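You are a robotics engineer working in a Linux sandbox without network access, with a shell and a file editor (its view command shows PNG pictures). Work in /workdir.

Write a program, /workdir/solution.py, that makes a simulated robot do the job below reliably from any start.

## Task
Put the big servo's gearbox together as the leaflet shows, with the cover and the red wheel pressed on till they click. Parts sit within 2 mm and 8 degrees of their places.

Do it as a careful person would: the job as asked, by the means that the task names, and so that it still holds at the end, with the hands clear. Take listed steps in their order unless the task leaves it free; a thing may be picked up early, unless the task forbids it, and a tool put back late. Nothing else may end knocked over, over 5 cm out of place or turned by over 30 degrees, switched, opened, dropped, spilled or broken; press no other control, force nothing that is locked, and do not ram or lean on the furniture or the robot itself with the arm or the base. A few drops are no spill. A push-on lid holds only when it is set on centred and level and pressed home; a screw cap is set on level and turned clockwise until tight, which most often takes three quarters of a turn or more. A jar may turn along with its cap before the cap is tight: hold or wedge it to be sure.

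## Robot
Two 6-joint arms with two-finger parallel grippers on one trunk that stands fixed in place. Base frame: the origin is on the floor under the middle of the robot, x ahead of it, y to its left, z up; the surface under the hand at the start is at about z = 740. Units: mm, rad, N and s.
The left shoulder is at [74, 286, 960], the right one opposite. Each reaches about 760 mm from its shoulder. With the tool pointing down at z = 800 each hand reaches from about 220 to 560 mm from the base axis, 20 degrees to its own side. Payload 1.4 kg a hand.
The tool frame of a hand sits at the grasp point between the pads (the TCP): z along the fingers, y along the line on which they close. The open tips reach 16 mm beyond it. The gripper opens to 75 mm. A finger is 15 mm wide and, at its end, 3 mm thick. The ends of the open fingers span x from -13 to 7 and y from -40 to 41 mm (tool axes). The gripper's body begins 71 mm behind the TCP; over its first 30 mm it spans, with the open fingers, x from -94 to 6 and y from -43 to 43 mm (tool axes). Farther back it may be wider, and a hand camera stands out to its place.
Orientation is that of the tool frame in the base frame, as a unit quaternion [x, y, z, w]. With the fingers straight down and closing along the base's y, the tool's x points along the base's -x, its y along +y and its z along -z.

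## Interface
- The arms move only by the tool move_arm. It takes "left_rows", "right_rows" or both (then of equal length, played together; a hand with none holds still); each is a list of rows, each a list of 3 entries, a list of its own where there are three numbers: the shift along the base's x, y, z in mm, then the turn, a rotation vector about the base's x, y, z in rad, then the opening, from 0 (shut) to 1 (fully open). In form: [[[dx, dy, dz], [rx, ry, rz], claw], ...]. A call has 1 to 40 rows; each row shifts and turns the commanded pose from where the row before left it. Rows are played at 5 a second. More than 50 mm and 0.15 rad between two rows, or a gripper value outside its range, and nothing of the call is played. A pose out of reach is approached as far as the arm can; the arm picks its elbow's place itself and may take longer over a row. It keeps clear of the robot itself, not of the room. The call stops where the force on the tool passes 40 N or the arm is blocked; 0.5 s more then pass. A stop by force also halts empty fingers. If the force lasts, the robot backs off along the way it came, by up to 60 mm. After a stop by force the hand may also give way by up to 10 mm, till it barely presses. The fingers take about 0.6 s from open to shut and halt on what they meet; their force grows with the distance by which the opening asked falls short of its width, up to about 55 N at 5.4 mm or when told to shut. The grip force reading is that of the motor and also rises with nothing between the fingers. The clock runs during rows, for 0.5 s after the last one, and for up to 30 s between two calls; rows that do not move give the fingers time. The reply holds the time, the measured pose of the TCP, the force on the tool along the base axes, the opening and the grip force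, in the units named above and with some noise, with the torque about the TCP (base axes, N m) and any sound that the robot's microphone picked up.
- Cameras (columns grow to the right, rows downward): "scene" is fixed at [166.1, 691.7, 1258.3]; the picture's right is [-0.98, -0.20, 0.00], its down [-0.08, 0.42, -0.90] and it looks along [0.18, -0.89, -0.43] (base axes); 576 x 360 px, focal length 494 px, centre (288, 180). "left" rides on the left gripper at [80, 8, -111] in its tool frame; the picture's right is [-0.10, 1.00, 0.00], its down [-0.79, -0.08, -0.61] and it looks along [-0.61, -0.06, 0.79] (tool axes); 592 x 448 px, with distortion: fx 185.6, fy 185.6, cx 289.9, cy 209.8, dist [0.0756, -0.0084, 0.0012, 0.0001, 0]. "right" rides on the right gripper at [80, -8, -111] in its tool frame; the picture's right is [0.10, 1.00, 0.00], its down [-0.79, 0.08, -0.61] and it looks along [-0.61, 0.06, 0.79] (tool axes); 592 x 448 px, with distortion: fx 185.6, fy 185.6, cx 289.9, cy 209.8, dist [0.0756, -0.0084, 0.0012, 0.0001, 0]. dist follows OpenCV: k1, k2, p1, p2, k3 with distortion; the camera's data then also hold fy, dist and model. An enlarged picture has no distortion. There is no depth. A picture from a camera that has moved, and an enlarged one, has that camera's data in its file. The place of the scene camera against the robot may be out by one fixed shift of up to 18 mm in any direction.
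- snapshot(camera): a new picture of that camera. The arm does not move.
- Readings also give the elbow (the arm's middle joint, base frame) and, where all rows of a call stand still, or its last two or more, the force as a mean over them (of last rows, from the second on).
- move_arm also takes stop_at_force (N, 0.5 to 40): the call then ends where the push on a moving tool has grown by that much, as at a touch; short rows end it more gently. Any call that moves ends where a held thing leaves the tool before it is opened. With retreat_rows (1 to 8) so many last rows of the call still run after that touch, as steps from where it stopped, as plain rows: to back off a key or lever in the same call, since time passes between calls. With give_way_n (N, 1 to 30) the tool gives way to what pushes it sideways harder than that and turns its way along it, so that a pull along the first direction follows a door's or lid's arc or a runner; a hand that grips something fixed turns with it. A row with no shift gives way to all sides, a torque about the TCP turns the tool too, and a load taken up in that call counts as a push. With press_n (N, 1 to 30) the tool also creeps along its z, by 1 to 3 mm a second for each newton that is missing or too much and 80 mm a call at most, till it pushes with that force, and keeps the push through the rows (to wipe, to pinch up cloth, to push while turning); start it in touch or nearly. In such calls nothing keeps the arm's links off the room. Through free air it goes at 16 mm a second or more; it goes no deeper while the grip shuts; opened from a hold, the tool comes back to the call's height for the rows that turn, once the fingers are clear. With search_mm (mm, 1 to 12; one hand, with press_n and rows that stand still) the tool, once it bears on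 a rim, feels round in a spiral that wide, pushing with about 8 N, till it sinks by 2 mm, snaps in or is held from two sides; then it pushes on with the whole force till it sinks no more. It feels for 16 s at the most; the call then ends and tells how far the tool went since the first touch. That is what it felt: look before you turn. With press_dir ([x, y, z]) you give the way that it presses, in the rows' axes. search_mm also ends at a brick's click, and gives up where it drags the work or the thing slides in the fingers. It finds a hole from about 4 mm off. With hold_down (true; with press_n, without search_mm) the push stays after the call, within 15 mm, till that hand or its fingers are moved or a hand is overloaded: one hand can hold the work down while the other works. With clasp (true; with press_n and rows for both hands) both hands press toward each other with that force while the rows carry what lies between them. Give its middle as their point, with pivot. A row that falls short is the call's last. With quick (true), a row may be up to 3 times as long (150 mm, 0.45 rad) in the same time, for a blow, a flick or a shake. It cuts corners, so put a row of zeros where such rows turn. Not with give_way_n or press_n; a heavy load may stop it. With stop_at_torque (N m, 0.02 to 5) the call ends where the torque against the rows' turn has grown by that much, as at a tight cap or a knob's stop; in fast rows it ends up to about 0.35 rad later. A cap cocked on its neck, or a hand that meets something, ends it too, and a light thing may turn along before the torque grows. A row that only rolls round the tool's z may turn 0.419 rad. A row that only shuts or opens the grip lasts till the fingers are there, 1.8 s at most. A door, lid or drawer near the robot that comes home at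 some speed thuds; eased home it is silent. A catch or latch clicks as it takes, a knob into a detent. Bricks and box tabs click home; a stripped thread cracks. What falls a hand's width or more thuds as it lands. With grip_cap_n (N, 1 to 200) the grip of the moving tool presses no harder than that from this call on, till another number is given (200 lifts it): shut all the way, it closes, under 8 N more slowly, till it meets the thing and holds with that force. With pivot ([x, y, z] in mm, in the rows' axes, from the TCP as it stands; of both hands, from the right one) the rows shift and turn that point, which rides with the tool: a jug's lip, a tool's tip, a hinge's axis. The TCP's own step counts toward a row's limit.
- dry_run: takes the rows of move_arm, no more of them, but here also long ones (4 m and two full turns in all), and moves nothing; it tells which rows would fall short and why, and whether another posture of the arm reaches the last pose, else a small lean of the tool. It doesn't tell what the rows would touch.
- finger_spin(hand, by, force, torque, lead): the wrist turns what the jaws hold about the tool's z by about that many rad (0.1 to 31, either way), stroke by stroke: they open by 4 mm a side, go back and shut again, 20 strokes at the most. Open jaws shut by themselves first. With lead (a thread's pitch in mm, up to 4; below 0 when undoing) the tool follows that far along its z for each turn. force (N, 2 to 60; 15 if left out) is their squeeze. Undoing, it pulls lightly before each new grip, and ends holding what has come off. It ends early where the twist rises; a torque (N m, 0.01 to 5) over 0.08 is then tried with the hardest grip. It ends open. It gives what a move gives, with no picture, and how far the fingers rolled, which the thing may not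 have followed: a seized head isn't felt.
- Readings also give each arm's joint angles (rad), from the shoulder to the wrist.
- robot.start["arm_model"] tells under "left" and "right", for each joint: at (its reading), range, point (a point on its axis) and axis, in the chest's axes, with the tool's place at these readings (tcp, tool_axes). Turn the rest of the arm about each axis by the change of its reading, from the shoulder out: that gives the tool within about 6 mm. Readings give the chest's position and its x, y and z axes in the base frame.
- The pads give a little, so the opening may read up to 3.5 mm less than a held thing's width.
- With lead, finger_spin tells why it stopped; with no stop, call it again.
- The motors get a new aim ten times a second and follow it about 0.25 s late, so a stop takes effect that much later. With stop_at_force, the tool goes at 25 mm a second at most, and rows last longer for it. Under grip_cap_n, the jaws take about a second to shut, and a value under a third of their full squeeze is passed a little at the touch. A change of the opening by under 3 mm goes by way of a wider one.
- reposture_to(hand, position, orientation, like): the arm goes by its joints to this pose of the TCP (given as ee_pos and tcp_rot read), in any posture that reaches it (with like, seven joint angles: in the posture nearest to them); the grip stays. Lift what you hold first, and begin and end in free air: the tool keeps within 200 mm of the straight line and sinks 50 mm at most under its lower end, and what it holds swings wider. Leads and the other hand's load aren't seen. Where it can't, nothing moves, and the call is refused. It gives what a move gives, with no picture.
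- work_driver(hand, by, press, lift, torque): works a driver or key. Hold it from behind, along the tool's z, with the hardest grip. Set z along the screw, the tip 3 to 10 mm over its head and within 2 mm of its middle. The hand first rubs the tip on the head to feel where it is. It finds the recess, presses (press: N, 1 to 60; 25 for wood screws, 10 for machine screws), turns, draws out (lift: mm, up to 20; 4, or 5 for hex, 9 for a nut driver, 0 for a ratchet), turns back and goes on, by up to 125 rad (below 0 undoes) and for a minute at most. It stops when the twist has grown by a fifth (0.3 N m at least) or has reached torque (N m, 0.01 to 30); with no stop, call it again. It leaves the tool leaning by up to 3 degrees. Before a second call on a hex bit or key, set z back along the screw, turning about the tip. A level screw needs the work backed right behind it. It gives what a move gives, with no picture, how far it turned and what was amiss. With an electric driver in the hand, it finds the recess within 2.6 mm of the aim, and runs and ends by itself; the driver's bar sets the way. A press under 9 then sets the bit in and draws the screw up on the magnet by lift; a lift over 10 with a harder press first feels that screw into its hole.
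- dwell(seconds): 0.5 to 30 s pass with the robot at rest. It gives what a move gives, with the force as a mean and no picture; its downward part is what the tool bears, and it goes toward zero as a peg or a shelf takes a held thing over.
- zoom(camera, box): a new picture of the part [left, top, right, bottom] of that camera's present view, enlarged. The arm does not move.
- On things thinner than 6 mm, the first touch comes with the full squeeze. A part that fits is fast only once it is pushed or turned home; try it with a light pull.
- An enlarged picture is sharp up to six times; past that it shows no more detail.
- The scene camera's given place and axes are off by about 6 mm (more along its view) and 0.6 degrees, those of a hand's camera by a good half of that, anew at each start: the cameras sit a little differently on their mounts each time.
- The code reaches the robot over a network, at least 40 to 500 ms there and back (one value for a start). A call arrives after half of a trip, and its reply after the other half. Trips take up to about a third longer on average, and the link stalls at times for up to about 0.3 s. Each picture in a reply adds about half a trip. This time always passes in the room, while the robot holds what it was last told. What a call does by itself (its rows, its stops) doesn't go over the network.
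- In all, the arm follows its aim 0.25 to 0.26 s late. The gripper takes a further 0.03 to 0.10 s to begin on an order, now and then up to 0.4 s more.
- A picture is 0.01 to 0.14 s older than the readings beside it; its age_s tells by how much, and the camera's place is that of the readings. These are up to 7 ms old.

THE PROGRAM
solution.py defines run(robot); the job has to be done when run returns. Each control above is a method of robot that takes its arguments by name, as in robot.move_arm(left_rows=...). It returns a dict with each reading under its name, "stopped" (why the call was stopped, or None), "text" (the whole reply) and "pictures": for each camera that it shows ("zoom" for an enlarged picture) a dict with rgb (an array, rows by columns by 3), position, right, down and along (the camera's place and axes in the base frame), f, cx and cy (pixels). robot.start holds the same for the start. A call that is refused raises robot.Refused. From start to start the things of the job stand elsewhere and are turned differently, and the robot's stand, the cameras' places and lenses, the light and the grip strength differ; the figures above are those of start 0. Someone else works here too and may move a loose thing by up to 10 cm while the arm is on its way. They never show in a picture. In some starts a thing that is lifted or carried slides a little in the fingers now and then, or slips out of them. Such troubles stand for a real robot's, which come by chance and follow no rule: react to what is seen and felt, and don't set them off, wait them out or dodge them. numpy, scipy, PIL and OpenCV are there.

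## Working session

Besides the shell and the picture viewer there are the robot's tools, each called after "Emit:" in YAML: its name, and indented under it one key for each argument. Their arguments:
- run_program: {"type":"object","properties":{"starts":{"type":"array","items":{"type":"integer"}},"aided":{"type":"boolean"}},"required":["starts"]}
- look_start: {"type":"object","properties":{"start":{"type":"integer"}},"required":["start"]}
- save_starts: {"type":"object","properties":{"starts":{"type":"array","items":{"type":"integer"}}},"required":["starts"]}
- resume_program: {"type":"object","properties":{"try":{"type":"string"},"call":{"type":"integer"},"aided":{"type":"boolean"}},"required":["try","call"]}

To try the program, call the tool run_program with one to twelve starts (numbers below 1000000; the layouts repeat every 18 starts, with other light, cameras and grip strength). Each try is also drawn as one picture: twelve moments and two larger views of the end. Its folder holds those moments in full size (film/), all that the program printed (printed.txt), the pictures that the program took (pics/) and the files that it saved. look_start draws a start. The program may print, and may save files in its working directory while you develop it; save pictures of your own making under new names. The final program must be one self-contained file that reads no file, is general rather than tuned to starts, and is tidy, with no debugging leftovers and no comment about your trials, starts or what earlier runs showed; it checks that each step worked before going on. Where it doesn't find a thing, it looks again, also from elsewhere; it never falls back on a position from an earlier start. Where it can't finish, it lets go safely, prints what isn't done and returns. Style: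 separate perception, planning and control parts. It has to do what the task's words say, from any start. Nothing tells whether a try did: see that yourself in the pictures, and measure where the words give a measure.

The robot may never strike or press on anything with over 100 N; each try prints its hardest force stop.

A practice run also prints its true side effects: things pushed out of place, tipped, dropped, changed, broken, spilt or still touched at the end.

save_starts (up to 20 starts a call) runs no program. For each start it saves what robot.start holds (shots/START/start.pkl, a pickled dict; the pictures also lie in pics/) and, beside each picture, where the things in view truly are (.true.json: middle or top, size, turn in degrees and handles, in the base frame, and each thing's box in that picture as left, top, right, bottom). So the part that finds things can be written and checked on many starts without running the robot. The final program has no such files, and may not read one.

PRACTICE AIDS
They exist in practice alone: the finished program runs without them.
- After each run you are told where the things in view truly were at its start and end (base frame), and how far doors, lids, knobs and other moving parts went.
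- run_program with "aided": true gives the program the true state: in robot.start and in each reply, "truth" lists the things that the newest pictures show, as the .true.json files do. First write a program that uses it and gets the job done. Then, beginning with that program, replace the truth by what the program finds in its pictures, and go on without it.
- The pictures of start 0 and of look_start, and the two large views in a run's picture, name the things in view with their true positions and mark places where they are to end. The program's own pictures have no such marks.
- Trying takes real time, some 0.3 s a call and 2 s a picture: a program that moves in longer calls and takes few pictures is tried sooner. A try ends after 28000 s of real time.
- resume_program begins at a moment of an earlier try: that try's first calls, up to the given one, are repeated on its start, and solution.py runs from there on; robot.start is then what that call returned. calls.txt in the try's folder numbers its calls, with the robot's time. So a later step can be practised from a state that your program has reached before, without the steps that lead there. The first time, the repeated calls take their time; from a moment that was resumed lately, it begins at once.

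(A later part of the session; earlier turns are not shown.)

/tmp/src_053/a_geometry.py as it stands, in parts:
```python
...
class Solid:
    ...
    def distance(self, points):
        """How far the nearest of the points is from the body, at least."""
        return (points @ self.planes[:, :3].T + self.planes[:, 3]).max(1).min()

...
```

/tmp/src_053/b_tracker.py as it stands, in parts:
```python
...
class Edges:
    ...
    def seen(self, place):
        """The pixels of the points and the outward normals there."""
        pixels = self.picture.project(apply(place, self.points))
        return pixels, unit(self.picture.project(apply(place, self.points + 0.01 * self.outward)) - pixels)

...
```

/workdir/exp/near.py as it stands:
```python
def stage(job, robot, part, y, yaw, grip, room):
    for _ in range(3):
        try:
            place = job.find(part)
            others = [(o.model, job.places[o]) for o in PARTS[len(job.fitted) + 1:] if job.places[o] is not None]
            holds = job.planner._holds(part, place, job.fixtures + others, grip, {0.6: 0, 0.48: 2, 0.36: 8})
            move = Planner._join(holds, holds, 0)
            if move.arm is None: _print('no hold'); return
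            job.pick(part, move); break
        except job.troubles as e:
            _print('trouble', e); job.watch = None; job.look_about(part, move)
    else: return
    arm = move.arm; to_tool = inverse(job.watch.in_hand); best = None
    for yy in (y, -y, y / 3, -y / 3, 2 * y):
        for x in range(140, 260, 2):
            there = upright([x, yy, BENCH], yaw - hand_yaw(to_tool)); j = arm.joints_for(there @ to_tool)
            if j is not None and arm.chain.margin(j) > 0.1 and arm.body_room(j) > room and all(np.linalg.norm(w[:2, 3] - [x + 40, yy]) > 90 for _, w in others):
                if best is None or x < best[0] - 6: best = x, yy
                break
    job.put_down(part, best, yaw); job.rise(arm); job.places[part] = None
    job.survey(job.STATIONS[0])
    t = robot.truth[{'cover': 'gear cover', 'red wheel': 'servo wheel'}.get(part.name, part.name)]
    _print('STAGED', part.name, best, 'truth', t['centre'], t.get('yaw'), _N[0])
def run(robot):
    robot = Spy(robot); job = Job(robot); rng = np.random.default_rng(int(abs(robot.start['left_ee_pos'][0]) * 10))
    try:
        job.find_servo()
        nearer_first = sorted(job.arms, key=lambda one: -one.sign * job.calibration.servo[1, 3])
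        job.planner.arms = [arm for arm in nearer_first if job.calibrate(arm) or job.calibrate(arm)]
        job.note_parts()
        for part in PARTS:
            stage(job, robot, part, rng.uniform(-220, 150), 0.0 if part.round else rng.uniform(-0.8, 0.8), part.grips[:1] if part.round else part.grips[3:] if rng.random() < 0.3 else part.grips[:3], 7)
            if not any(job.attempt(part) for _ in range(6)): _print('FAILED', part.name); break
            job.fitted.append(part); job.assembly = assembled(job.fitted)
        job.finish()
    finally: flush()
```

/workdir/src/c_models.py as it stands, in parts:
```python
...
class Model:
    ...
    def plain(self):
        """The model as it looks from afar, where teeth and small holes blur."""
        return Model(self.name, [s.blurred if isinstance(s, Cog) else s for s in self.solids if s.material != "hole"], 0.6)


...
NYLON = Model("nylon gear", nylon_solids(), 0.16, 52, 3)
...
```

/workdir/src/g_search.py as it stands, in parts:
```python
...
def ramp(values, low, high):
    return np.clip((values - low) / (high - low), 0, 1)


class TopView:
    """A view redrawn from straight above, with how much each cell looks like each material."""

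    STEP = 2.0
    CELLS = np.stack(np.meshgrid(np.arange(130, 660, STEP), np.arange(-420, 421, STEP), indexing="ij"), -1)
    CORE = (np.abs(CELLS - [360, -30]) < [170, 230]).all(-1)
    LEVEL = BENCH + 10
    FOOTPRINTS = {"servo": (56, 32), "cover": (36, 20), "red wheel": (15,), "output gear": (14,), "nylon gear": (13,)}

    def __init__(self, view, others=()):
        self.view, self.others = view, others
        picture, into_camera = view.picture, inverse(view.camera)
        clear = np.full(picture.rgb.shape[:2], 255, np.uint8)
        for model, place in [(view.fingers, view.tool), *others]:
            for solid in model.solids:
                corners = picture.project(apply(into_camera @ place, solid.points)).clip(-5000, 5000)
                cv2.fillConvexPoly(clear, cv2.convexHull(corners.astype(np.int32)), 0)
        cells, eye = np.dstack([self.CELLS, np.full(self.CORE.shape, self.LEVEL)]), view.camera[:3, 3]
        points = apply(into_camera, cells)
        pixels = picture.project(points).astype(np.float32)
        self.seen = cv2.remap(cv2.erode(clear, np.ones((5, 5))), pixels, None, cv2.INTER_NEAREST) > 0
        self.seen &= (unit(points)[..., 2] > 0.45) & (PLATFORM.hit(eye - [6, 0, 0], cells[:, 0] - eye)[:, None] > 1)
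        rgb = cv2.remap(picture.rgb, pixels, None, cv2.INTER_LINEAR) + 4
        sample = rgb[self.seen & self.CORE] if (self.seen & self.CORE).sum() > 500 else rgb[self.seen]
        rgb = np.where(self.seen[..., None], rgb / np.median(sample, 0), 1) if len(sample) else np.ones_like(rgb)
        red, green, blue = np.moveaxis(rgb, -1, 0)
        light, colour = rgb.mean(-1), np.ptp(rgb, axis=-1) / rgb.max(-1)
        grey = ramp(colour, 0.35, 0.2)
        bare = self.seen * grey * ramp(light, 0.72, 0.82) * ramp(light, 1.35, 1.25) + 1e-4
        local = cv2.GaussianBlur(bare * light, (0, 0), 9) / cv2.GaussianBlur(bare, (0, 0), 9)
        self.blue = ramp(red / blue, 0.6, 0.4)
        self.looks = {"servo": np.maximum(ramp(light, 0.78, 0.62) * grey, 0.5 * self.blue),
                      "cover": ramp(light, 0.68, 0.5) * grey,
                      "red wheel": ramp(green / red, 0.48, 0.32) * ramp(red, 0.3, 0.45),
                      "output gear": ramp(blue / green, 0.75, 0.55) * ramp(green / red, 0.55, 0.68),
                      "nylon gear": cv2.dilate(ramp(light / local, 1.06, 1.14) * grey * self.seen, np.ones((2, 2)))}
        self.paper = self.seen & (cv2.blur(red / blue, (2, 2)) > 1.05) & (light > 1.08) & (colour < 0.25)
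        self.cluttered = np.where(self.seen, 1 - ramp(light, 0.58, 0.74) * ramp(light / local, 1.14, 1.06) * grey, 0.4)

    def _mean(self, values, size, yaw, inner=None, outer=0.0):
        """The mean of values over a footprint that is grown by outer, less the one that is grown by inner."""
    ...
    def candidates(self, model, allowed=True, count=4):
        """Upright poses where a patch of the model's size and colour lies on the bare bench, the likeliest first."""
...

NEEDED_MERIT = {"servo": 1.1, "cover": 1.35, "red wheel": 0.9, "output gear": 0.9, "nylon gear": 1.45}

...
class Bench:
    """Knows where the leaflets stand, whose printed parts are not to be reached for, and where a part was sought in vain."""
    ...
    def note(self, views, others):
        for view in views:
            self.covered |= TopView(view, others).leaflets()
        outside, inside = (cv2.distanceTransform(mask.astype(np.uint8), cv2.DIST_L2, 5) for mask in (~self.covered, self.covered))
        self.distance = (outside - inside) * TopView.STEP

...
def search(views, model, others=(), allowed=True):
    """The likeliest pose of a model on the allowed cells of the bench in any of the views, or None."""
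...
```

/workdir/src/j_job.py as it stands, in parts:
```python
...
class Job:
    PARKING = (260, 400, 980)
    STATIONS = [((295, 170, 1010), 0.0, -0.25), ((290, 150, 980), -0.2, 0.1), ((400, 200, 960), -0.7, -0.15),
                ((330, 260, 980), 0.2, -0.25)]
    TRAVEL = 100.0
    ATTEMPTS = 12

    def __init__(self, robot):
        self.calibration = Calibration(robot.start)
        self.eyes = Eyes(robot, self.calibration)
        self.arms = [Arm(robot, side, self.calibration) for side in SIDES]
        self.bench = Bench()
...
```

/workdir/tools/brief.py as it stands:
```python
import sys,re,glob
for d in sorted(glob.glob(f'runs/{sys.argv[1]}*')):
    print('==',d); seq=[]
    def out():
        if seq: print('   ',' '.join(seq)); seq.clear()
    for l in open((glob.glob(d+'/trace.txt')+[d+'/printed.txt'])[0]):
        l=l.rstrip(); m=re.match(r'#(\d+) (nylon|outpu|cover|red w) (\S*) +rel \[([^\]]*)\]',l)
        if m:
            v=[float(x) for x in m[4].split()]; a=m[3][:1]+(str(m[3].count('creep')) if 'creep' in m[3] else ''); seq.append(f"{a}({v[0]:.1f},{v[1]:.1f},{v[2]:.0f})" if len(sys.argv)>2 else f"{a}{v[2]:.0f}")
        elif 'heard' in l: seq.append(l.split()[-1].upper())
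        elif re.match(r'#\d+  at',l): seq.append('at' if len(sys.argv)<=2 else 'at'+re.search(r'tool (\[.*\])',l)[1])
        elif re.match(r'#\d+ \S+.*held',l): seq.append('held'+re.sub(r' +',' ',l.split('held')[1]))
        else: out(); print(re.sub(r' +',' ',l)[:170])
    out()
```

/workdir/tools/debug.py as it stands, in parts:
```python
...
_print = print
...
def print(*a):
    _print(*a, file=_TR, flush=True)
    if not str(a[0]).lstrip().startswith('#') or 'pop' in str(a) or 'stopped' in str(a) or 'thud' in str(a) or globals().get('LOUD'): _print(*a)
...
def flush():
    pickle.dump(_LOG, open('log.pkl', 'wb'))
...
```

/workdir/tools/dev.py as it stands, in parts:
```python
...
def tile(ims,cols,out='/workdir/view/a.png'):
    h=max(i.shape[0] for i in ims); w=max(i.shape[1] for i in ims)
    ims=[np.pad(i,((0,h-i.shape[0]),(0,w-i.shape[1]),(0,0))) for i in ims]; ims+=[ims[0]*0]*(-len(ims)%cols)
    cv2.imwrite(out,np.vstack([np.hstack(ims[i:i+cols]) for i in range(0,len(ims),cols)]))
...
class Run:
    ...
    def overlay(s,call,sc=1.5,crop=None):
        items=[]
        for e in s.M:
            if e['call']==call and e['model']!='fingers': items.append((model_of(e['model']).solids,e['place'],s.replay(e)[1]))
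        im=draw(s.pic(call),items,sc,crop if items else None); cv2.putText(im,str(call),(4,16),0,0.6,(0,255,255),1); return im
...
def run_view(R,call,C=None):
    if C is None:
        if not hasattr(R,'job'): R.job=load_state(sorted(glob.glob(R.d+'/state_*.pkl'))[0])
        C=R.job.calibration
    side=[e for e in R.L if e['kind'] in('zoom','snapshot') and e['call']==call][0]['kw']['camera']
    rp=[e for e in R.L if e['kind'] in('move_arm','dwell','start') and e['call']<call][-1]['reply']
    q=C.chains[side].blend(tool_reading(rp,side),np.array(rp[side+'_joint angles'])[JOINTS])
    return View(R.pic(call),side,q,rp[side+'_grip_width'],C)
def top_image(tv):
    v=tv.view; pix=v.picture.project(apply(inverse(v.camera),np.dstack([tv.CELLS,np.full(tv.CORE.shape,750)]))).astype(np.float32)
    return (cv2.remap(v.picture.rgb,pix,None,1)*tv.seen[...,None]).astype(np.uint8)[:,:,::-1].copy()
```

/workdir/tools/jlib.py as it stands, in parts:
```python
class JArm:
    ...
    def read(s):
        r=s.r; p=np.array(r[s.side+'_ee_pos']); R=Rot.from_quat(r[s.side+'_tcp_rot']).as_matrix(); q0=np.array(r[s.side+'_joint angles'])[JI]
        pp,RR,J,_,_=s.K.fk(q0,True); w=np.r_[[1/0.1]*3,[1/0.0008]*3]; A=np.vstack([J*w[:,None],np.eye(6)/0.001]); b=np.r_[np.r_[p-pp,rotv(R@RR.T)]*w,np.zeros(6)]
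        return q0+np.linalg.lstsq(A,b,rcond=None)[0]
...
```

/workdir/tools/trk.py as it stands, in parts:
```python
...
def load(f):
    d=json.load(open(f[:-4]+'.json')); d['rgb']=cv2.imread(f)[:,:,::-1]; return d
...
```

```bash
cd /workdir; cat > /tmp/v1.py <<'EOF'
exec(open('/workdir/tools/dev.py').read())
ims=[]
for r,first in (('060_start14',88),('060_start7',90),('060_start16',92)):
    R=Run(r); calls=[c for c in R.files if c>=first][:10]; print(calls)
    for c in (calls[0],calls[4],calls[6],calls[8]): ims.append(R.overlay(c,0.8))
tile(ims,4)
EOF
python3 /tmp/v1.py; python3 tools/brief.py 060
```

```text
[88, 89, 94, 95, 100, 101, 107, 108, 113, 114]
[90, 91, 96, 97, 102, 103, 109, 110, 115, 116]
[92, 93, 98, 99, 104, 105, 111, 112, 117, 118]
== runs/060_start14
#28 calibrated right [ 5. 3. -5. -57. -35. -34. 0. -3. 2. 3. -2. 1.] [397. -20. 739.] 91 n 7
#52 calibrated left [-35. 5. 10. -6. 13. -7. 4. -1. 7. 5. -2. -4.] [397. -21. 738.] 91 n 12
    at at at held [ 8.77 0.01 -23.49] [32.1 -0.2] w 7.9 0.63 0.62
== runs/060_start16
#28 calibrated left [-30. -41. 76. 34. 65. 37. -2. -5. 7. 2. -0. -1.] [367. 143. 740.] 93 n 6
#51 calibrated right [40. 12. -1. -5. -0. -3. -4. -1. -1. 5. 7. 5.] [367. 139. 739.] 93 n 11
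    at at at at at held [ 8.38 0.12 -22.27] [32.5 0.1] w 7.8 0.66 0.69
== runs/060_start2
#27 calibrated right [-47. 3. 25. 63. 3. 33. -2. 2. 5. 3. 3. -5.] [379. -39. 739.] 89 n 7
#51 calibrated left [ 18. 3. 5. -37. -45. -117. 4. 1. -8. 7. -1. 5.] [383. -43. 739.] 87 n 12
    at at at at at at at at at at at held [ 8.05 0.23 -21.9 ] [32. 0.4] w 7.9 0.70 0.69
== runs/060_start5
#28 calibrated right [ 3. -1. 10. -15. 16. 14. -2. 3. -2. 7. 1. 6.] [387. -27. 739.] 91 n 7
#51 calibrated left [ 2. 4. 4. 12. 65. 10. -1. 3. 3. 9. -5. -5.] [385. -25. 739.] 91 n 12
    at at at held [ 8.99 -0.22 -22.2 ] [32.4 0.1] w 7.8 0.61 0.61
== runs/060_start7
#27 calibrated right [-12. -5. 13. -2. -15. 3. -4. 1. 6. 3. -3. -1.] [436. -78. 739.] 91 n 7
#50 calibrated left [-30. 18. -2. 52. -3. -28. 1. -3. -3. 9. -4. 0.] [434. -75. 739.] 91 n 12
    at at at at held [ 7.78 0.22 -22.93] [31.7 -0.4] w 7.9 0.81 0.83 THUD
== runs/060_start9
#29 calibrated left [-14. -4. 14. 3. -3. 30. -0. 5. -5. 8. -5. -5.] [436. 71. 740.] 90 n 7
#51 calibrated right [ 3. 8. -2. -14. 17. -8. -1. 2. 4. 6. 6. -1.] [438. 75. 739.] 91 n 12
    at at at at at held [ 7.78 0.34 -22.86] [31.8 0.1] w 7.7 0.69 0.70 THUD
```

View /workdir/view/a.png

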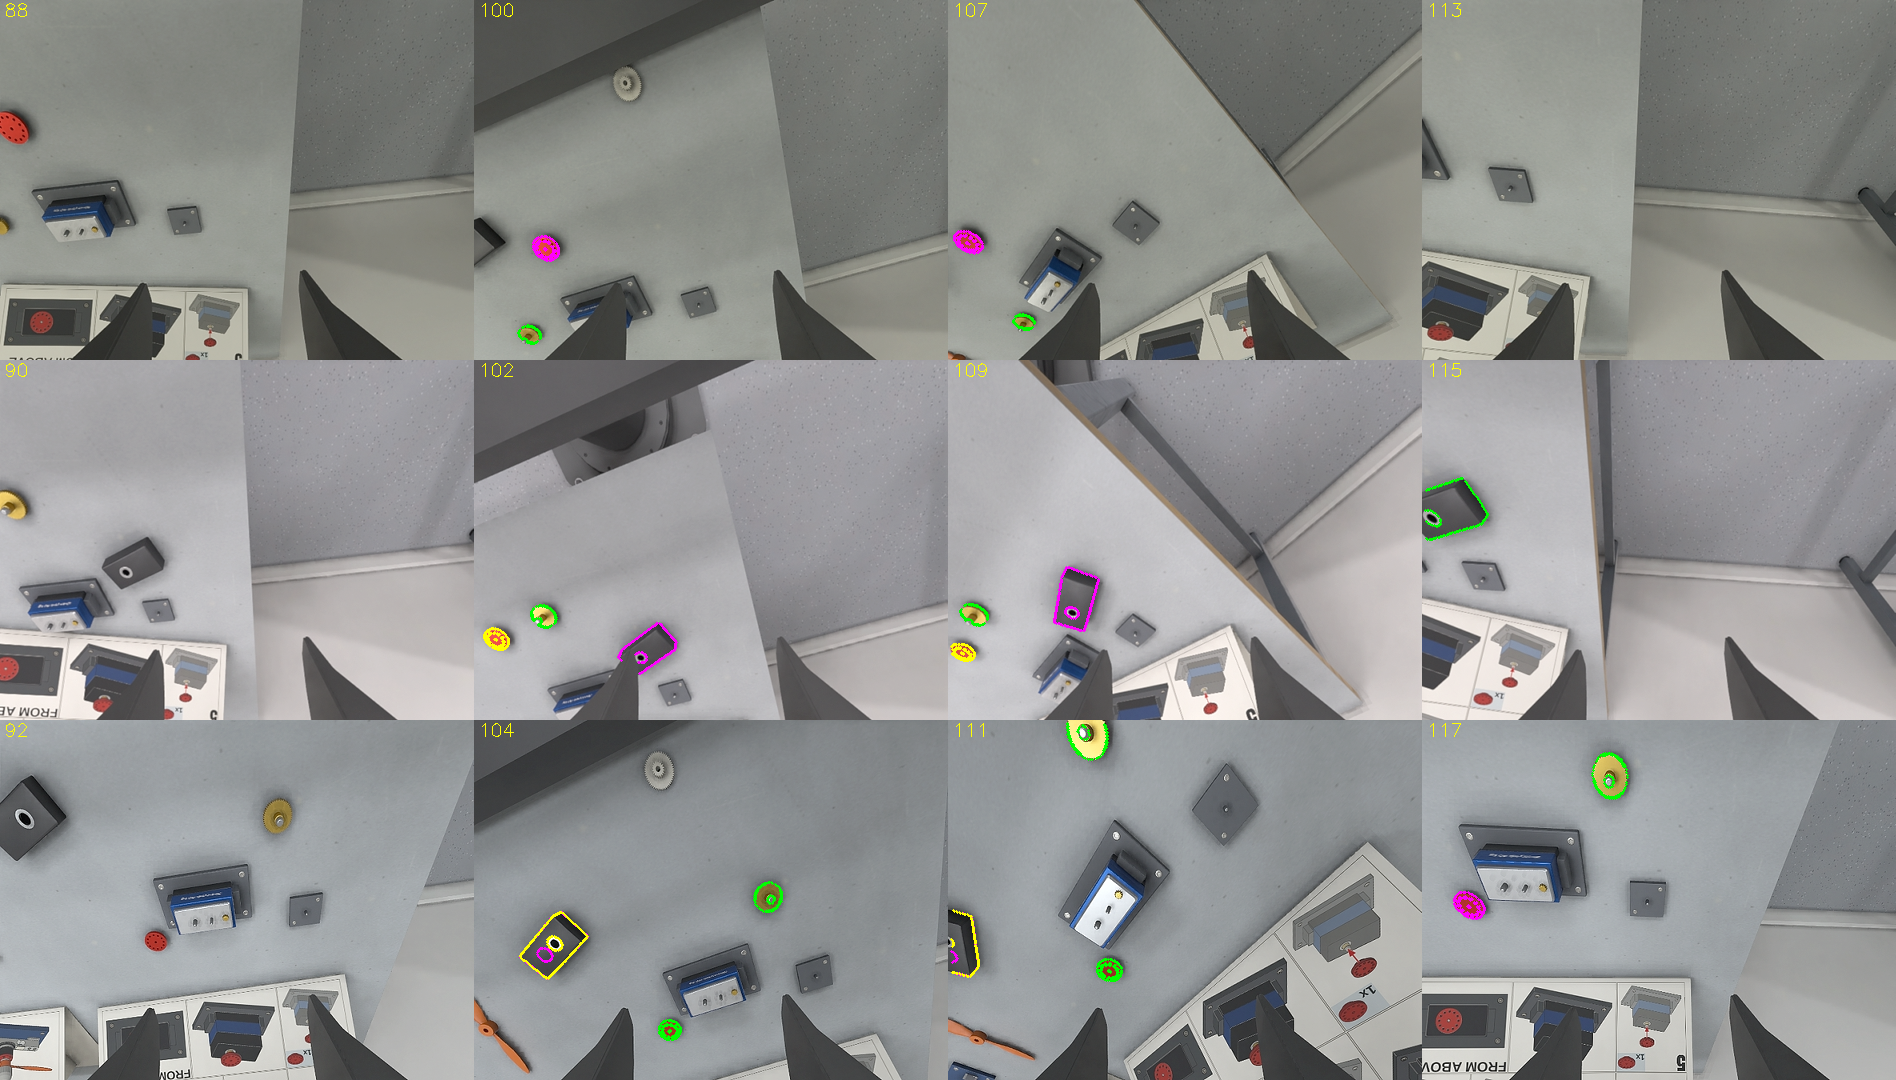

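```bash
cd /workdir; cat > /tmp/v2.py <<'EOF'
exec(open('/workdir/tools/dev.py').read())
ims=[]
for r,calls,xy in (('060_start14',(100,101),(172,112)),('060_start16',(104,105),(155,145)),('060_start5',(104,105),(172,52))):
    R=Run(r); print(list(R.files)[-20:])
    for c in calls:
        if c not in R.files: continue
        v=run_view(R,c); tv=TopView(v,R.job.fixtures); cell=((np.array(xy)-TopView.CELLS[0,0])/2).astype(int)
        print(r,c,[(p[:2,3],round(float(s),2)) for p,s in tv.candidates(NYLON)], 'allowed', R.job.bench.distance if R.job.bench.distance is None else R.job.bench.distance[cell[0],cell[1]])
        g=lambda a:np.dstack([(255*a).astype(np.uint8)]*3)
        sl=np.s_[0:70,cell[1]-45:cell[1]+45]
        ims+= [cv2.resize(a[sl],None,fx=4,fy=4,interpolation=0) for a in (top_image(tv),g(tv.looks['nylon gear']),g(tv.cluttered))]
tile(ims,3)
EOF
python3 /tmp/v2.py
```

```text
[65, 69, 88, 89, 94, 95, 100, 101, 107, 108, 113, 114, 119, 120, 126, 127, 132, 133, 138, 139]
060_start14 100 [(array([432., 350.]), 0.24), (array([432., 380.]), 0.2), (array([434., 320.]), 0.19), (array([436., 282.]), 0.15)] allowed 382.7876
060_start14 101 [(array([ 536., -118.]), 0.51), (array([ 554., -316.]), 0.5), (array([ 526., -184.]), 0.45), (array([ 556., -396.]), 0.4)] allowed 382.7876
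[68, 72, 92, 93, 98, 99, 104, 105, 111, 112, 117, 118, 123, 124, 129, 130, 136, 137, 142, 143]
060_start16 104 [(array([518., 330.]), 0.68), (array([562., 348.]), 0.65), (array([526., 190.]), 0.58), (array([524., 160.]), 0.5)] allowed 362.0
060_start16 105 [(array([ 532., -150.]), 0.64), (array([ 540., -306.]), 0.51), (array([ 534., -180.]), 0.47), (array([ 546., -398.]), 0.45)] allowed 362.0
[70, 74, 92, 93, 98, 99, 104, 105, 110, 111, 116, 117, 122, 123, 129, 130, 136, 137, 142, 143]
060_start5 104 [(array([510., 180.]), 0.67), (array([510.,  90.]), 0.63), (array([508., 150.]), 0.62), (array([508.,  60.]), 0.53)] allowed 333.969
060_start5 105 [(array([512.,  -4.]), 0.53), (array([514., -44.]), 0.5), (array([ 540., -316.]), 0.5), (array([ 518., -182.]), 0.45)] allowed 333.969
```

View /workdir/view/a.png

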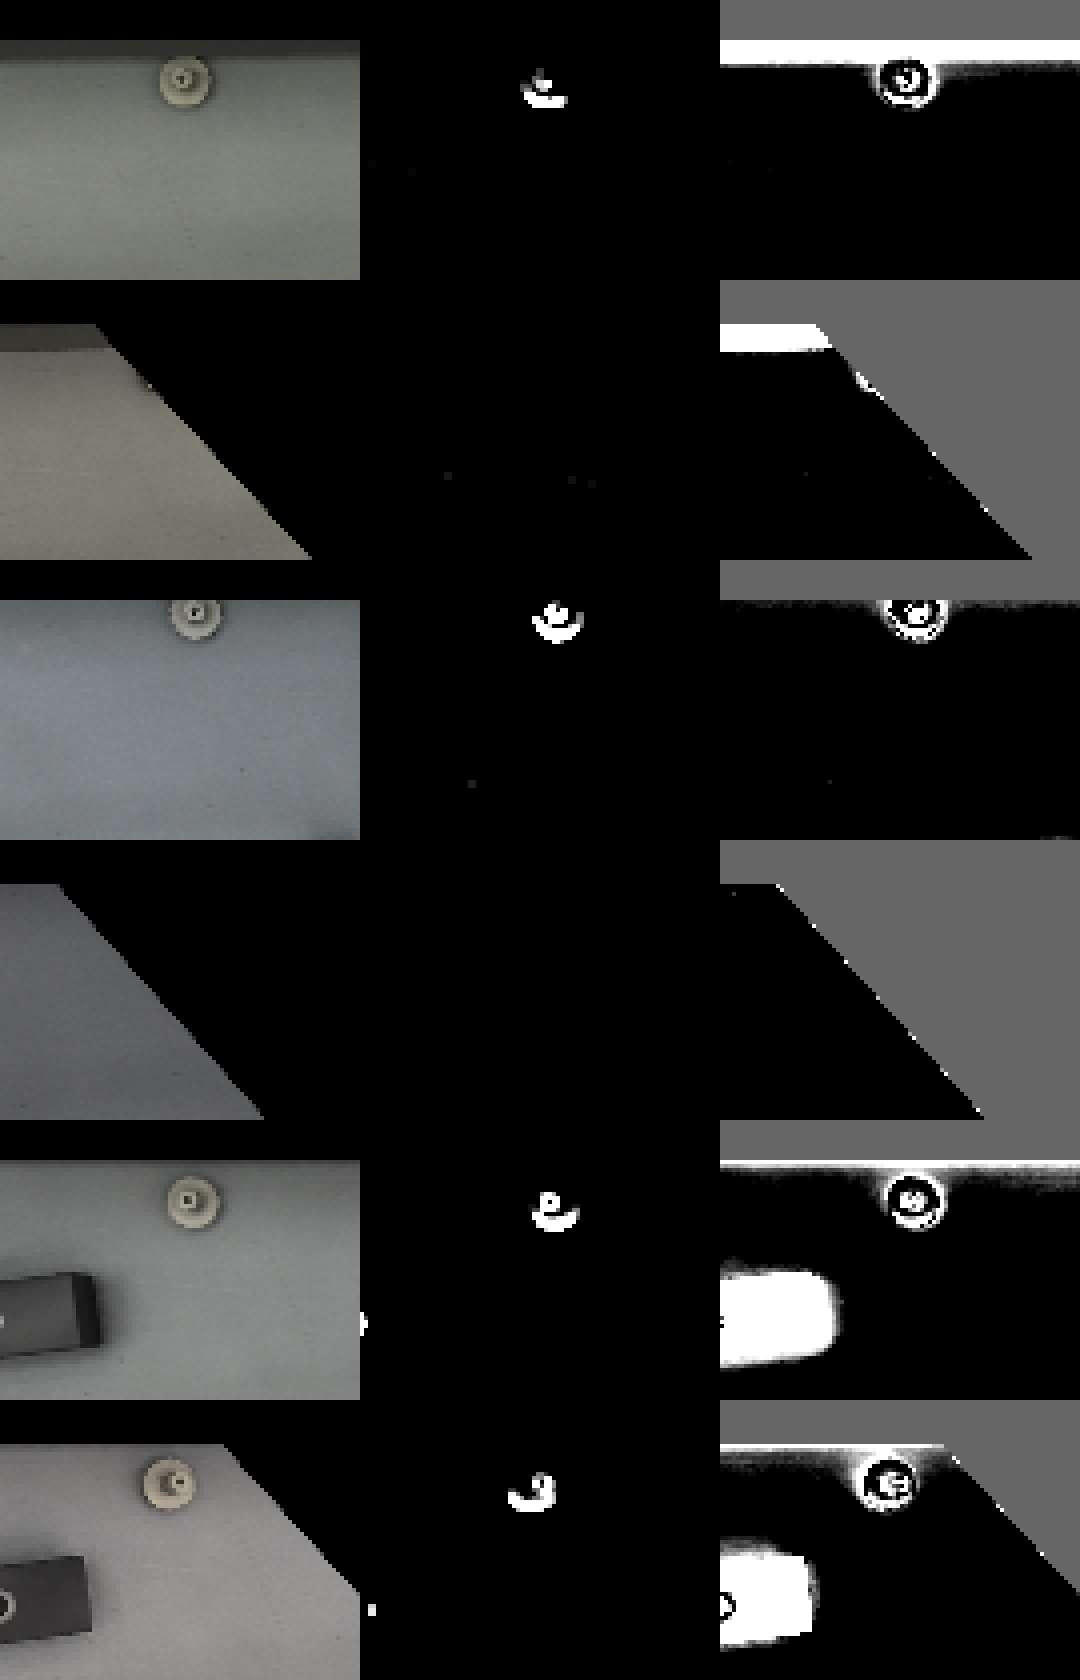

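```bash
cd /workdir; python3 - <<'EOF'
def sub(f,a,b):
    s=open(f).read(); assert s.count(a)==1,(f,a,s.count(a)); open(f,'w').write(s.replace(a,b))
f='src/g_search.py'
sub(f,'''        self.blue = ramp(red / blue, 0.6, 0.4)
''','''        self.blue = ramp(red / blue, 0.6, 0.4); self.dbg = (red / blue, light, local, grey, bare)
''')
EOF
cat > /tmp/v3.py <<'EOF'
exec(open('/workdir/tools/dev.py').read())
import re
ims=[]
def one(R,c,xy):
    v=run_view(R,c); tv=TopView(v,R.job.fixtures); rb,light,local,grey,bare=tv.dbg
    d=np.linalg.norm(TopView.CELLS-xy,axis=-1)
    if tv.seen[d<14].mean()<0.6: return
    lw=cv2.GaussianBlur(bare*rb,(0,0),9)/cv2.GaussianBlur(bare,(0,0),9)
    look=np.maximum(tv.looks['nylon gear'],ramp(rb/lw,1.05,1.1)*grey*tv.seen*ramp(light/local,0.7,0.85))
    m=tv._mean(look,(13,),0)*(d<30); cell=np.unravel_index(m.argmax(),m.shape); d=np.linalg.norm(TopView.CELLS-TopView.CELLS[cell],axis=-1)
    ring=(d>20)&(d<40)&tv.seen
    cl=tv._mean(tv.cluttered,(13,),0,6,14)
    print(R.d[-13:],c,TopView.CELLS[cell],'rb/lw',np.percentile((rb/lw)[d<11],[10,50,90]),'ring',np.percentile((rb/lw)[ring],[50,90,99]),'l',np.percentile((light/local)[d<11],[10,50,90]),f"old {tv._mean(tv.looks['nylon gear'],(13,),0)[d<6].max():.2f} new {m[cell]:.2f} clutter {cl[cell]:.2f}")
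for r,calls,xy in (('060_start14',(100,),(172,112)),('060_start16',(104,),(155,145)),('060_start5',(104,105),(172,52))):
    R=Run(r)
    for c in calls: one(R,c,xy)
for d in sorted(glob.glob('/workdir/runs/053_*')):
    R=Run(d.split('/')[-1]); t=open(d+'/trace.txt').read(); m=re.search(r'PLAN nylon gear at \[\s*([-\d.]+)\s+([-\d.]+)',t)
    for c in list(R.files)[:2]: one(R,c,(float(m[1]),float(m[2])))
EOF
python3 /tmp/v3.py
```

```text
s/060_start14 100 [172. 114.] rb/lw [1.07 1.1  1.12] ring [0.99 1.   1.01] l [0.64 0.94 1.15] old 0.32 new 0.64 clutter 0.32
s/060_start16 104 [158. 152.] rb/lw [1.08 1.09 1.1 ] ring [0.99 1.   1.  ] l [0.65 1.03 1.23] old 0.49 new 0.71 clutter 0.17
ns/060_start5 104 [172.  58.] rb/lw [1.07 1.09 1.11] ring [0.99 1.   1.  ] l [0.66 1.01 1.22] old 0.47 new 0.75 clutter 0.22
ns/060_start5 105 [172.  46.] rb/lw [1.08 1.1  1.13] ring [0.99 1.   1.  ] l [0.6  0.98 1.15] old 0.45 new 0.69 clutter 0.24
/053_start200 5 [442.  -8.] rb/lw [1.08 1.11 1.14] ring [0.99 1.   1.  ] l [0.71 1.13 1.21] old 0.79 new 0.88 clutter 0.01
/053_start200 6 [442. -24.] rb/lw [1.05 1.11 1.16] ring [0.99 1.   1.01] l [0.58 1.05 1.26] old 0.61 new 0.70 clutter 0.12
/053_start201 5 [452.  52.] rb/lw [1.09 1.11 1.16] ring [0.99 1.   1.  ] l [0.52 1.13 1.26] old 0.78 new 0.88 clutter 0.00
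/053_start201 6 [452.  36.] rb/lw [1.08 1.1  1.2 ] ring [0.99 1.   1.01] l [0.53 1.1  1.22] old 0.79 new 0.83 clutter 0.04
/053_start202 5 [344.  82.] rb/lw [1.1  1.1  1.12] ring [0.99 1.   1.01] l [0.83 1.09 1.23] old 0.81 new 0.93 clutter 0.00
/053_start202 6 [342.  66.] rb/lw [1.09 1.1  1.13] ring [0.99 1.   1.02] l [0.6  1.1  1.22] old 0.71 new 0.82 clutter 0.04
/053_start203 5 [228.  66.] rb/lw [1.08 1.1  1.12] ring [0.99 1.   1.01] l [0.7  1.14 1.29] old 0.89 new 0.95 clutter 0.10
/053_start204 6 [560.  46.] rb/lw [1.08 1.1  1.21] ring [0.99 1.   1.01] l [0.53 1.12 1.25] old 0.80 new 0.85 clutter 0.03
/053_start205 6 [ 260. -210.] rb/lw [1.08 1.09 1.13] ring [0.99 1.   1.  ] l [0.8  1.14 1.22] old 0.89 new 0.96 clutter 0.00
/053_start206 6 [480.  62.] rb/lw [1.08 1.1  1.17] ring [0.99 1.   1.  ] l [0.59 1.1  1.23] old 0.83 new 0.90 clutter 0.00
/053_start206 7 [478.  46.] rb/lw [1.09 1.1  1.14] ring [0.99 1.   1.  ] l [0.65 1.11 1.23] old 0.74 new 0.87 clutter 0.00
/053_start207 5 [438. -40.] rb/lw [1.09 1.1  1.12] ring [0.99 1.   1.  ] l [0.72 1.1  1.21] old 0.77 new 0.89 clutter 0.00
/053_start207 6 [436. -56.] rb/lw [1.09 1.11 1.14] ring [0.99 1.   1.  ] l [0.68 1.11 1.27] old 0.74 new 0.87 clutter 0.00
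/053_start208 5 [418. 146.] rb/lw [1.1  1.11 1.12] ring [0.99 1.   1.01] l [0.75 1.13 1.24] old 0.82 new 0.89 clutter 0.00
/053_start208 6 [418. 132.] rb/lw [1.1  1.11 1.13] ring [0.99 1.   1.18] l [0.64 1.13 1.23] old 0.79 new 0.87 clutter 0.00
/053_start209 6 [308.  40.] rb/lw [1.09 1.1  1.12] ring [0.99 1.   1.  ] l [0.73 1.11 1.23] old 0.82 new 0.91 clutter 0.00
/053_start209 7 [308.  28.] rb/lw [1.09 1.1  1.16] ring [0.99 1.   1.01] l [0.56 1.11 1.28] old 0.77 new 0.87 clutter 0.00
/053_start210 5 [428. -90.] rb/lw [1.09 1.11 1.18] ring [0.99 1.   1.01] l [0.63 1.12 1.25] old 0.83 new 0.89 clutter 0.00
/053_start210 6 [ 426. -104.] rb/lw [1.09 1.1  1.13] ring [0.99 1.   1.01] l [0.81 1.14 1.23] old 0.81 new 0.91 clutter 0.00
/053_start211 6 [310. -10.] rb/lw [1.09 1.11 1.16] ring [0.99 1.   1.01] l [0.45 1.1  1.32] old 0.78 new 0.87 clutter 0.00
/053_start211 7 [310. -24.] rb/lw [1.09 1.11 1.19] ring [0.99 1.   1.01] l [0.54 1.13 1.3 ] old 0.85 new 0.92 clutter -0.00
```

```bash
cd /workdir; python3 - <<'EOF'
def sub(f,a,b):
    s=open(f).read(); assert s.count(a)==1,(f,a,s.count(a)); open(f,'w').write(s.replace(a,b))
f='src/g_search.py'
sub(f,'; self.dbg = (red / blue, light, local, grey, bare)','')
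sub(f,'''        local = cv2.GaussianBlur(bare * light, (0, 0), 9) / cv2.GaussianBlur(bare, (0, 0), 9)
''','''        lighter, warmer = (values * cv2.GaussianBlur(bare, (0, 0), 9) / cv2.GaussianBlur(bare * values, (0, 0), 9)
                           for values in (light, red / blue))
        cream = np.maximum(ramp(lighter, 1.06, 1.14), ramp(warmer, 1.04, 1.08) * ramp(lighter, 0.55, 0.75))
''')
sub(f,'cv2.dilate(ramp(light / local, 1.06, 1.14) * grey * self.seen, np.ones((2, 2)))','cv2.dilate(cream * grey * self.seen, np.ones((2, 2)))')
sub(f,'ramp(light / local, 1.14, 1.06)','ramp(lighter, 1.14, 1.06)')
f='src/j_job.py'
sub(f,'''((400, 200, 960), -0.7, -0.15),
                ((330, 260, 980), 0.2, -0.25)]''','''((400, 200, 960), -0.7, -0.15),
                ((330, 260, 980), 0.2, -0.25), ((320, 150, 930), 0.0, 0.5)]''')
EOF
cat > /tmp/v4.py <<'EOF'
exec(open('/workdir/tools/dev.py').read())
import re
def merits(R,calls,xy):
    views=[run_view(R,c) for c in calls]; b=Bench(); b.note(views,R.job.fixtures); out=[]
    for v in views:
        for guess,score in TopView(v,R.job.fixtures).candidates(NYLON,b.distance>8):
            if score<0.3: continue
            fit=v.fit(NYLON.plain(),[guess],R.job.fixtures,(15,15,15,0.04,0.04,0.1),16)
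            out.append((np.linalg.norm(guess[:2,3]-xy)<25,round(float(score+fit.share*min(fit.count/80,1)),2),guess[:2,3].tolist()))
    print(R.d[-13:],'true',[m for t,m,_ in out if t],'false',sorted([(m,p) for t,m,p in out if not t])[::-1][:3],flush=True)
for r,calls,xy in (('060_start14',(100,101),(172,112)),('060_start16',(104,105),(155,145)),('060_start5',(104,105),(172,52)),('060_start7',(102,103),(0,0)),('060_start7',(109,110),(0,0)),('060_start9',(119,120),(0,0))):
    R=Run(r); merits(R,[c for c in calls if c in R.files],np.array(xy))
for d in sorted(glob.glob('/workdir/runs/053_*')+glob.glob('/workdir/runs/042_*')):
    R=Run(d.split('/')[-1]); t=open(d+'/trace.txt').read(); m=re.search(r'PLAN nylon gear at \[\s*([-\d.]+)\s+([-\d.]+)',t)
    try: merits(R,list(R.files)[:2],np.array((float(m[1]),float(m[2]))))
    except Exception as e: print(d,e)
EOF
time python3 /tmp/v4.py
```

```text
s/060_start14 true [1.64] false []
s/060_start16 true [1.72] false []
ns/060_start5 true [1.76, 1.69] false [(0.68, [428.0, 354.0]), (0.65, [428.0, 384.0]), (0.43, [314.0, 240.0])]
ns/060_start7 true [] false []
ns/060_start7 true [] false []
ns/060_start9 true [] false []
/042_start100 true [1.99, 1.96] false [(0.79, [392.0, -270.0]), (0.7, [658.0, 66.0]), (0.62, [656.0, 60.0])]
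/042_start101 true [2.0, 1.98] false []
/042_start102 true [1.96, 1.98] false [(0.87, [340.0, -370.0]), (0.49, [482.0, 290.0])]
/042_start103 true [1.98, 2.0] false [(0.54, [592.0, 186.0])]
/042_start104 true [1.99] false []
/042_start105 true [1.99, 1.99] false [(0.78, [412.0, 372.0]), (0.7, [412.0, 420.0])]
/042_start106 true [1.99, 1.99] false [(0.65, [568.0, 340.0])]
/042_start107 true [2.0, 2.0] false [(1.01, [658.0, -316.0]), (0.96, [648.0, -396.0]), (0.66, [400.0, -420.0])]
/042_start108 true [1.99] false [(0.84, [406.0, 360.0]), (0.79, [406.0, 390.0]), (0.71, [406.0, 318.0])]
/042_start109 true [2.0, 1.33] false [(0.89, [318.0, -332.0])]
/042_start110 true [1.99, 1.7] false [(0.77, [420.0, 362.0])]
/042_start111 true [1.97, 1.96] false []
/053_start200 true [1.98, 1.7] false []
/053_start201 true [1.95, 1.91] false [(0.54, [444.0, 300.0])]
/053_start202 true [2.0, 1.95] false [(0.83, [422.0, 350.0]), (0.74, [420.0, 298.0])]
/053_start203 true [1.89] false []
/053_start204 true [1.09, 1.91] false [(0.7, [402.0, -312.0])]
/053_start205 true [2.0] false [(0.68, [540.0, 194.0]), (0.63, [580.0, 196.0])]
/053_start206 true [1.97, 1.98] false [(0.87, [288.0, -364.0])]
/053_start207 true [2.0, 1.99] false [(0.93, [342.0, -314.0]), (0.83, [424.0, 402.0])]
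/053_start208 true [2.0, 1.98] false [(0.57, [392.0, -270.0])]
/053_start209 true [2.0, 1.98] false [(0.81, [432.0, 336.0])]
/053_start210 true [1.99, 2.0] false [(0.75, [338.0, -368.0])]
/053_start211 true [1.97, 1.98] false [(0.66, [590.0, 186.0])]
real	0m32.512s
user	0m29.282s
sys	0m2.252s
```

```bash
cd /workdir; sed -i 's/"nylon gear": 1.45}/"nylon gear": 1.3}/; s/np.arange(130, 660, STEP)/np.arange(110, 660, STEP)/' src/g_search.py; python3 - <<'EOF'
s=open('exp/near.py').read()
s=s.replace("(y, -y, y / 3, -y / 3, 2 * y)","(y, -y / 2, y / 3, -y / 3, -200, 100)").replace("rng.uniform(-220, 150)","rng.uniform(-220, 120)").replace("    finally: flush()","    except job.troubles as e: _print('GAVE UP', e)\n    finally: flush()")
open('exp/near.py','w').write(s)
EOF
tools/build.sh exp/near.py; python3 - <<'EOF'
import glob,json
for s in range(18):
    for f in glob.glob(f'/workdir/shots/{s}/pics/*scene*.true.json')+glob.glob(f'/workdir/shots/{s}/*scene*.true.json'):
        d=json.load(open(f)); d=d if isinstance(d,list) else d.get('things',d)
        print(s,[t['centre'][:2] for t in d if t['name']=='new propeller'],end='; ')
EOF
```

```text
2057 solution.py
0 [[345.0, -350.0]]; 1 [[395.0, -250.0]]; 2 [[345.0, -350.0]]; 3 [[345.0, -300.0]]; 4 [[345.0, -350.0]]; 5 [[345.0, -350.0]]; 6 [[445.0, -250.0]]; 7 [[395.0, -400.0]]; 8 [[345.0, -300.0]]; 9 [[395.0, -250.0]]; 10 [[445.0, -200.0]]; 11 [[395.0, -400.0]]; 12 [[395.0, -300.0]]; 13 [[395.0, -400.0]]; 14 [[345.0, -350.0]]; 15 [[345.0, -350.0]]; 16 [[345.0, -200.0]]; 17 [[445.0, -350.0]]; 
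```

Emit:
run_program:
  starts: [14,2,5,16]
  aided: true

```text
start 14: the program ran to its end; ended at 556 s after 320 calls; force stops 0; side effects: none; picture: runs/061_start14/film.png
truly, at the start (base frame, mm): nylon gear middle [417.0, -235.0, 746.0], turned 67.0 degrees; output gear middle [392.0, -162.0, 753.0], turned 38.0 degrees; gear cover middle [253.0, -147.0, 751.0], turned -76.0 degrees; servo wheel middle [283.0, -59.0, 745.0], turned 134.0 degrees; new propeller middle [345.0, -350.0, 746.0], turned 0.0 degrees; spinner nut middle [280.0, -415.0, 755.0], turned -90.0 degrees; cracked propeller middle [215.0, -490.0, 746.0], turned -90.0 degrees; leaflet middle [632.0, -47.0, 873.0], turned -99.0 degrees; leaflet middle [634.0, -520.0, 873.0], turned -90.0 degrees
truly, at the end (base frame, mm): nylon gear middle [164.0, 57.0, 746.0], turned 134.0 degrees; output gear middle [392.0, -162.0, 753.0], turned 38.0 degrees; gear cover middle [253.0, -147.0, 751.0], turned -76.0 degrees; servo wheel middle [283.0, -59.0, 745.0], turned 134.0 degrees; spinner nut middle [280.0, -415.0, 755.0], turned -90.0 degrees; cracked propeller middle [215.0, -490.0, 746.0], turned -90.0 degrees; new propeller middle [345.0, -350.0, 746.0], turned 0.0 degrees; scrap tray middle [335.0, -695.0, 752.0], turned -90.0 degrees; leaflet middle [634.0, -520.0, 873.0], turned -90.0 degrees
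STAGED nylon gear (166, 59.59632698583575) truth [165.0, 58.0, 746.0] 134.0 90
the nylon gear is not where it was
the nylon gear is not where it was
the nylon gear is not where it was
the nylon gear is not where it was
the nylon gear is not where it was
the nylon gear is not where it was
FAILED nylon gear

start 2: the program ran to its end; ended at 985 s after 534 calls; force stops 0; side effects: none; picture: runs/061_start2/film.png
truly, at the start (base frame, mm): nylon gear middle [449.0, -1.0, 746.0], turned -82.0 degrees; output gear middle [427.0, -132.0, 753.0], turned 44.0 degrees; gear cover middle [286.0, -46.0, 751.0], turned -3.0 degrees; servo wheel middle [277.0, 43.0, 745.0], turned -145.0 degrees; new propeller middle [345.0, -350.0, 746.0], turned 0.0 degrees; spinner nut middle [280.0, -415.0, 755.0], turned -90.0 degrees; leaflet middle [608.0, -29.0, 873.0], turned -97.0 degrees; cracked propeller middle [215.0, -490.0, 746.0], turned -90.0 degrees
truly, at the end (base frame, mm): nylon gear middle [158.0, -191.0, 746.0], turned -18.0 degrees; output gear middle [427.0, -132.0, 753.0], turned 44.0 degrees; gear cover middle [286.0, -46.0, 751.0], turned -3.0 degrees; servo wheel middle [277.0, 43.0, 745.0], turned -145.0 degrees; spinner nut middle [280.0, -415.0, 755.0], turned -90.0 degrees; new propeller middle [345.0, -350.0, 746.0], turned 0.0 degrees; cracked propeller middle [215.0, -490.0, 746.0], turned -90.0 degrees; scrap tray middle [335.0, -695.0, 752.0], turned -90.0 degrees; leaflet middle [634.0, -520.0, 873.0], turned -90.0 degrees
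trouble the fingers do not get round the nylon gear
   #131 stopped: stopped in row 9 (right hand): the held thing left the tool; the commanded pose is now the measured one
trouble the nylon gear has slipped out of the fingers
STAGED nylon gear (152, -182.33349304260852) truth [158.0, -191.0, 746.0] -18.0 171
the nylon gear is not where it was
the nylon gear is not where it was
the nylon gear is not where it was
the nylon gear is not where it was
the nylon gear is not where it was
the nylon gear is not where it was
FAILED nylon gear

start 5: the program ran to its end; ended at 943 s after 622 calls; force stops 0; side effects: none; picture: runs/061_start5/film.png
truly, at the start (base frame, mm): nylon gear middle [227.0, 57.0, 746.0], turned 66.0 degrees; output gear middle [337.0, 84.0, 753.0], turned -85.0 degrees; gear cover middle [234.0, -36.0, 751.0], turned -83.0 degrees; servo wheel middle [305.0, -82.0, 745.0], turned 106.0 degrees; new propeller middle [345.0, -350.0, 746.0], turned 0.0 degrees; spinner nut middle [280.0, -415.0, 755.0], turned -90.0 degrees; leaflet middle [610.0, -19.0, 873.0], turned -89.0 degrees; cracked propeller middle [215.0, -490.0, 746.0], turned -90.0 degrees
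truly, at the end (base frame, mm): nylon gear middle [385.0, -21.0, 798.0], turned -155.0 degrees; output gear middle [385.0, -40.0, 806.0], turned -90.0 degrees; gear cover middle [385.0, -30.0, 797.0], turned -90.0 degrees; servo wheel middle [385.0, -40.0, 818.0], turned 60.0 degrees; spinner nut middle [280.0, -415.0, 755.0], turned -90.0 degrees; cracked propeller middle [215.0, -490.0, 746.0], turned -90.0 degrees; new propeller middle [345.0, -350.0, 746.0], turned 0.0 degrees; scrap tray middle [335.0, -695.0, 752.0], turned -90.0 degrees; leaflet middle [634.0, -520.0, 873.0], turned -90.0 degrees
STAGED nylon gear (162, 100) truth [169.0, 94.0, 746.0] 102.0 85
STAGED output gear (170, 100) truth [176.0, 99.0, 753.0] -103.0 224
STAGED cover (180, -140.82621785266733) truth [188.0, -140.0, 751.0] 0.0 366
STAGED red wheel (156, 13.148491306501427) truth [166.0, 5.0, 745.0] 3.0 521

start 16: the program ran to its end; ended at 1058 s after 653 calls; force stops 0; side effects: none; picture: runs/061_start16/film.png
truly, at the start (base frame, mm): nylon gear middle [366.0, 12.0, 746.0], turned -93.0 degrees; output gear middle [310.0, 209.0, 753.0], turned 90.0 degrees; gear cover middle [277.0, -41.0, 751.0], turned 111.0 degrees; servo wheel middle [432.0, 42.0, 745.0], turned -154.0 degrees; new propeller middle [345.0, -200.0, 746.0], turned 0.0 degrees; spinner nut middle [280.0, -265.0, 755.0], turned -90.0 degrees; cracked propeller middle [215.0, -340.0, 746.0], turned -90.0 degrees; leaflet middle [640.0, 107.0, 873.0], turned -88.0 degrees
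truly, at the end (base frame, mm): output gear middle [385.0, 110.0, 806.0], turned 76.0 degrees; gear cover middle [385.0, 120.0, 797.0], turned -90.0 degrees; servo wheel middle [385.0, 110.0, 818.0], turned -90.0 degrees; cracked propeller middle [215.0, -340.0, 746.0], turned -90.0 degrees; spinner nut middle [280.0, -265.0, 755.0], turned -90.0 degrees; scrap tray middle [335.0, -545.0, 752.0], turned -90.0 degrees; new propeller middle [345.0, -200.0, 746.0], turned 0.0 degrees; plywood rib middle [380.0, -709.0, 763.0], turned -90.0 degrees; leaflet middle [634.0, -370.0, 873.0], turned -90.0 degrees; plywood rib middle [380.0, -735.0, 763.0], turned -90.0 degrees; end rib middle [380.0, -761.0, 763.0], turned -90.0 degrees
trouble the nylon gear is not where it was
STAGED nylon gear (156, 75.66977774227243) truth [173.0, 66.0, 746.0] -134.0 93
STAGED output gear (158, 100) truth [178.0, 90.0, 753.0] 70.0 221
STAGED cover (158, 79.28960865892927) truth [183.0, 66.0, 751.0] 102.0 365
the right arm cannot reach [190.  81. 797.]
the cover is not where it was
STAGED red wheel (150, 94.86349103644031) truth [174.0, 85.0, 745.0] -101.0 558
```

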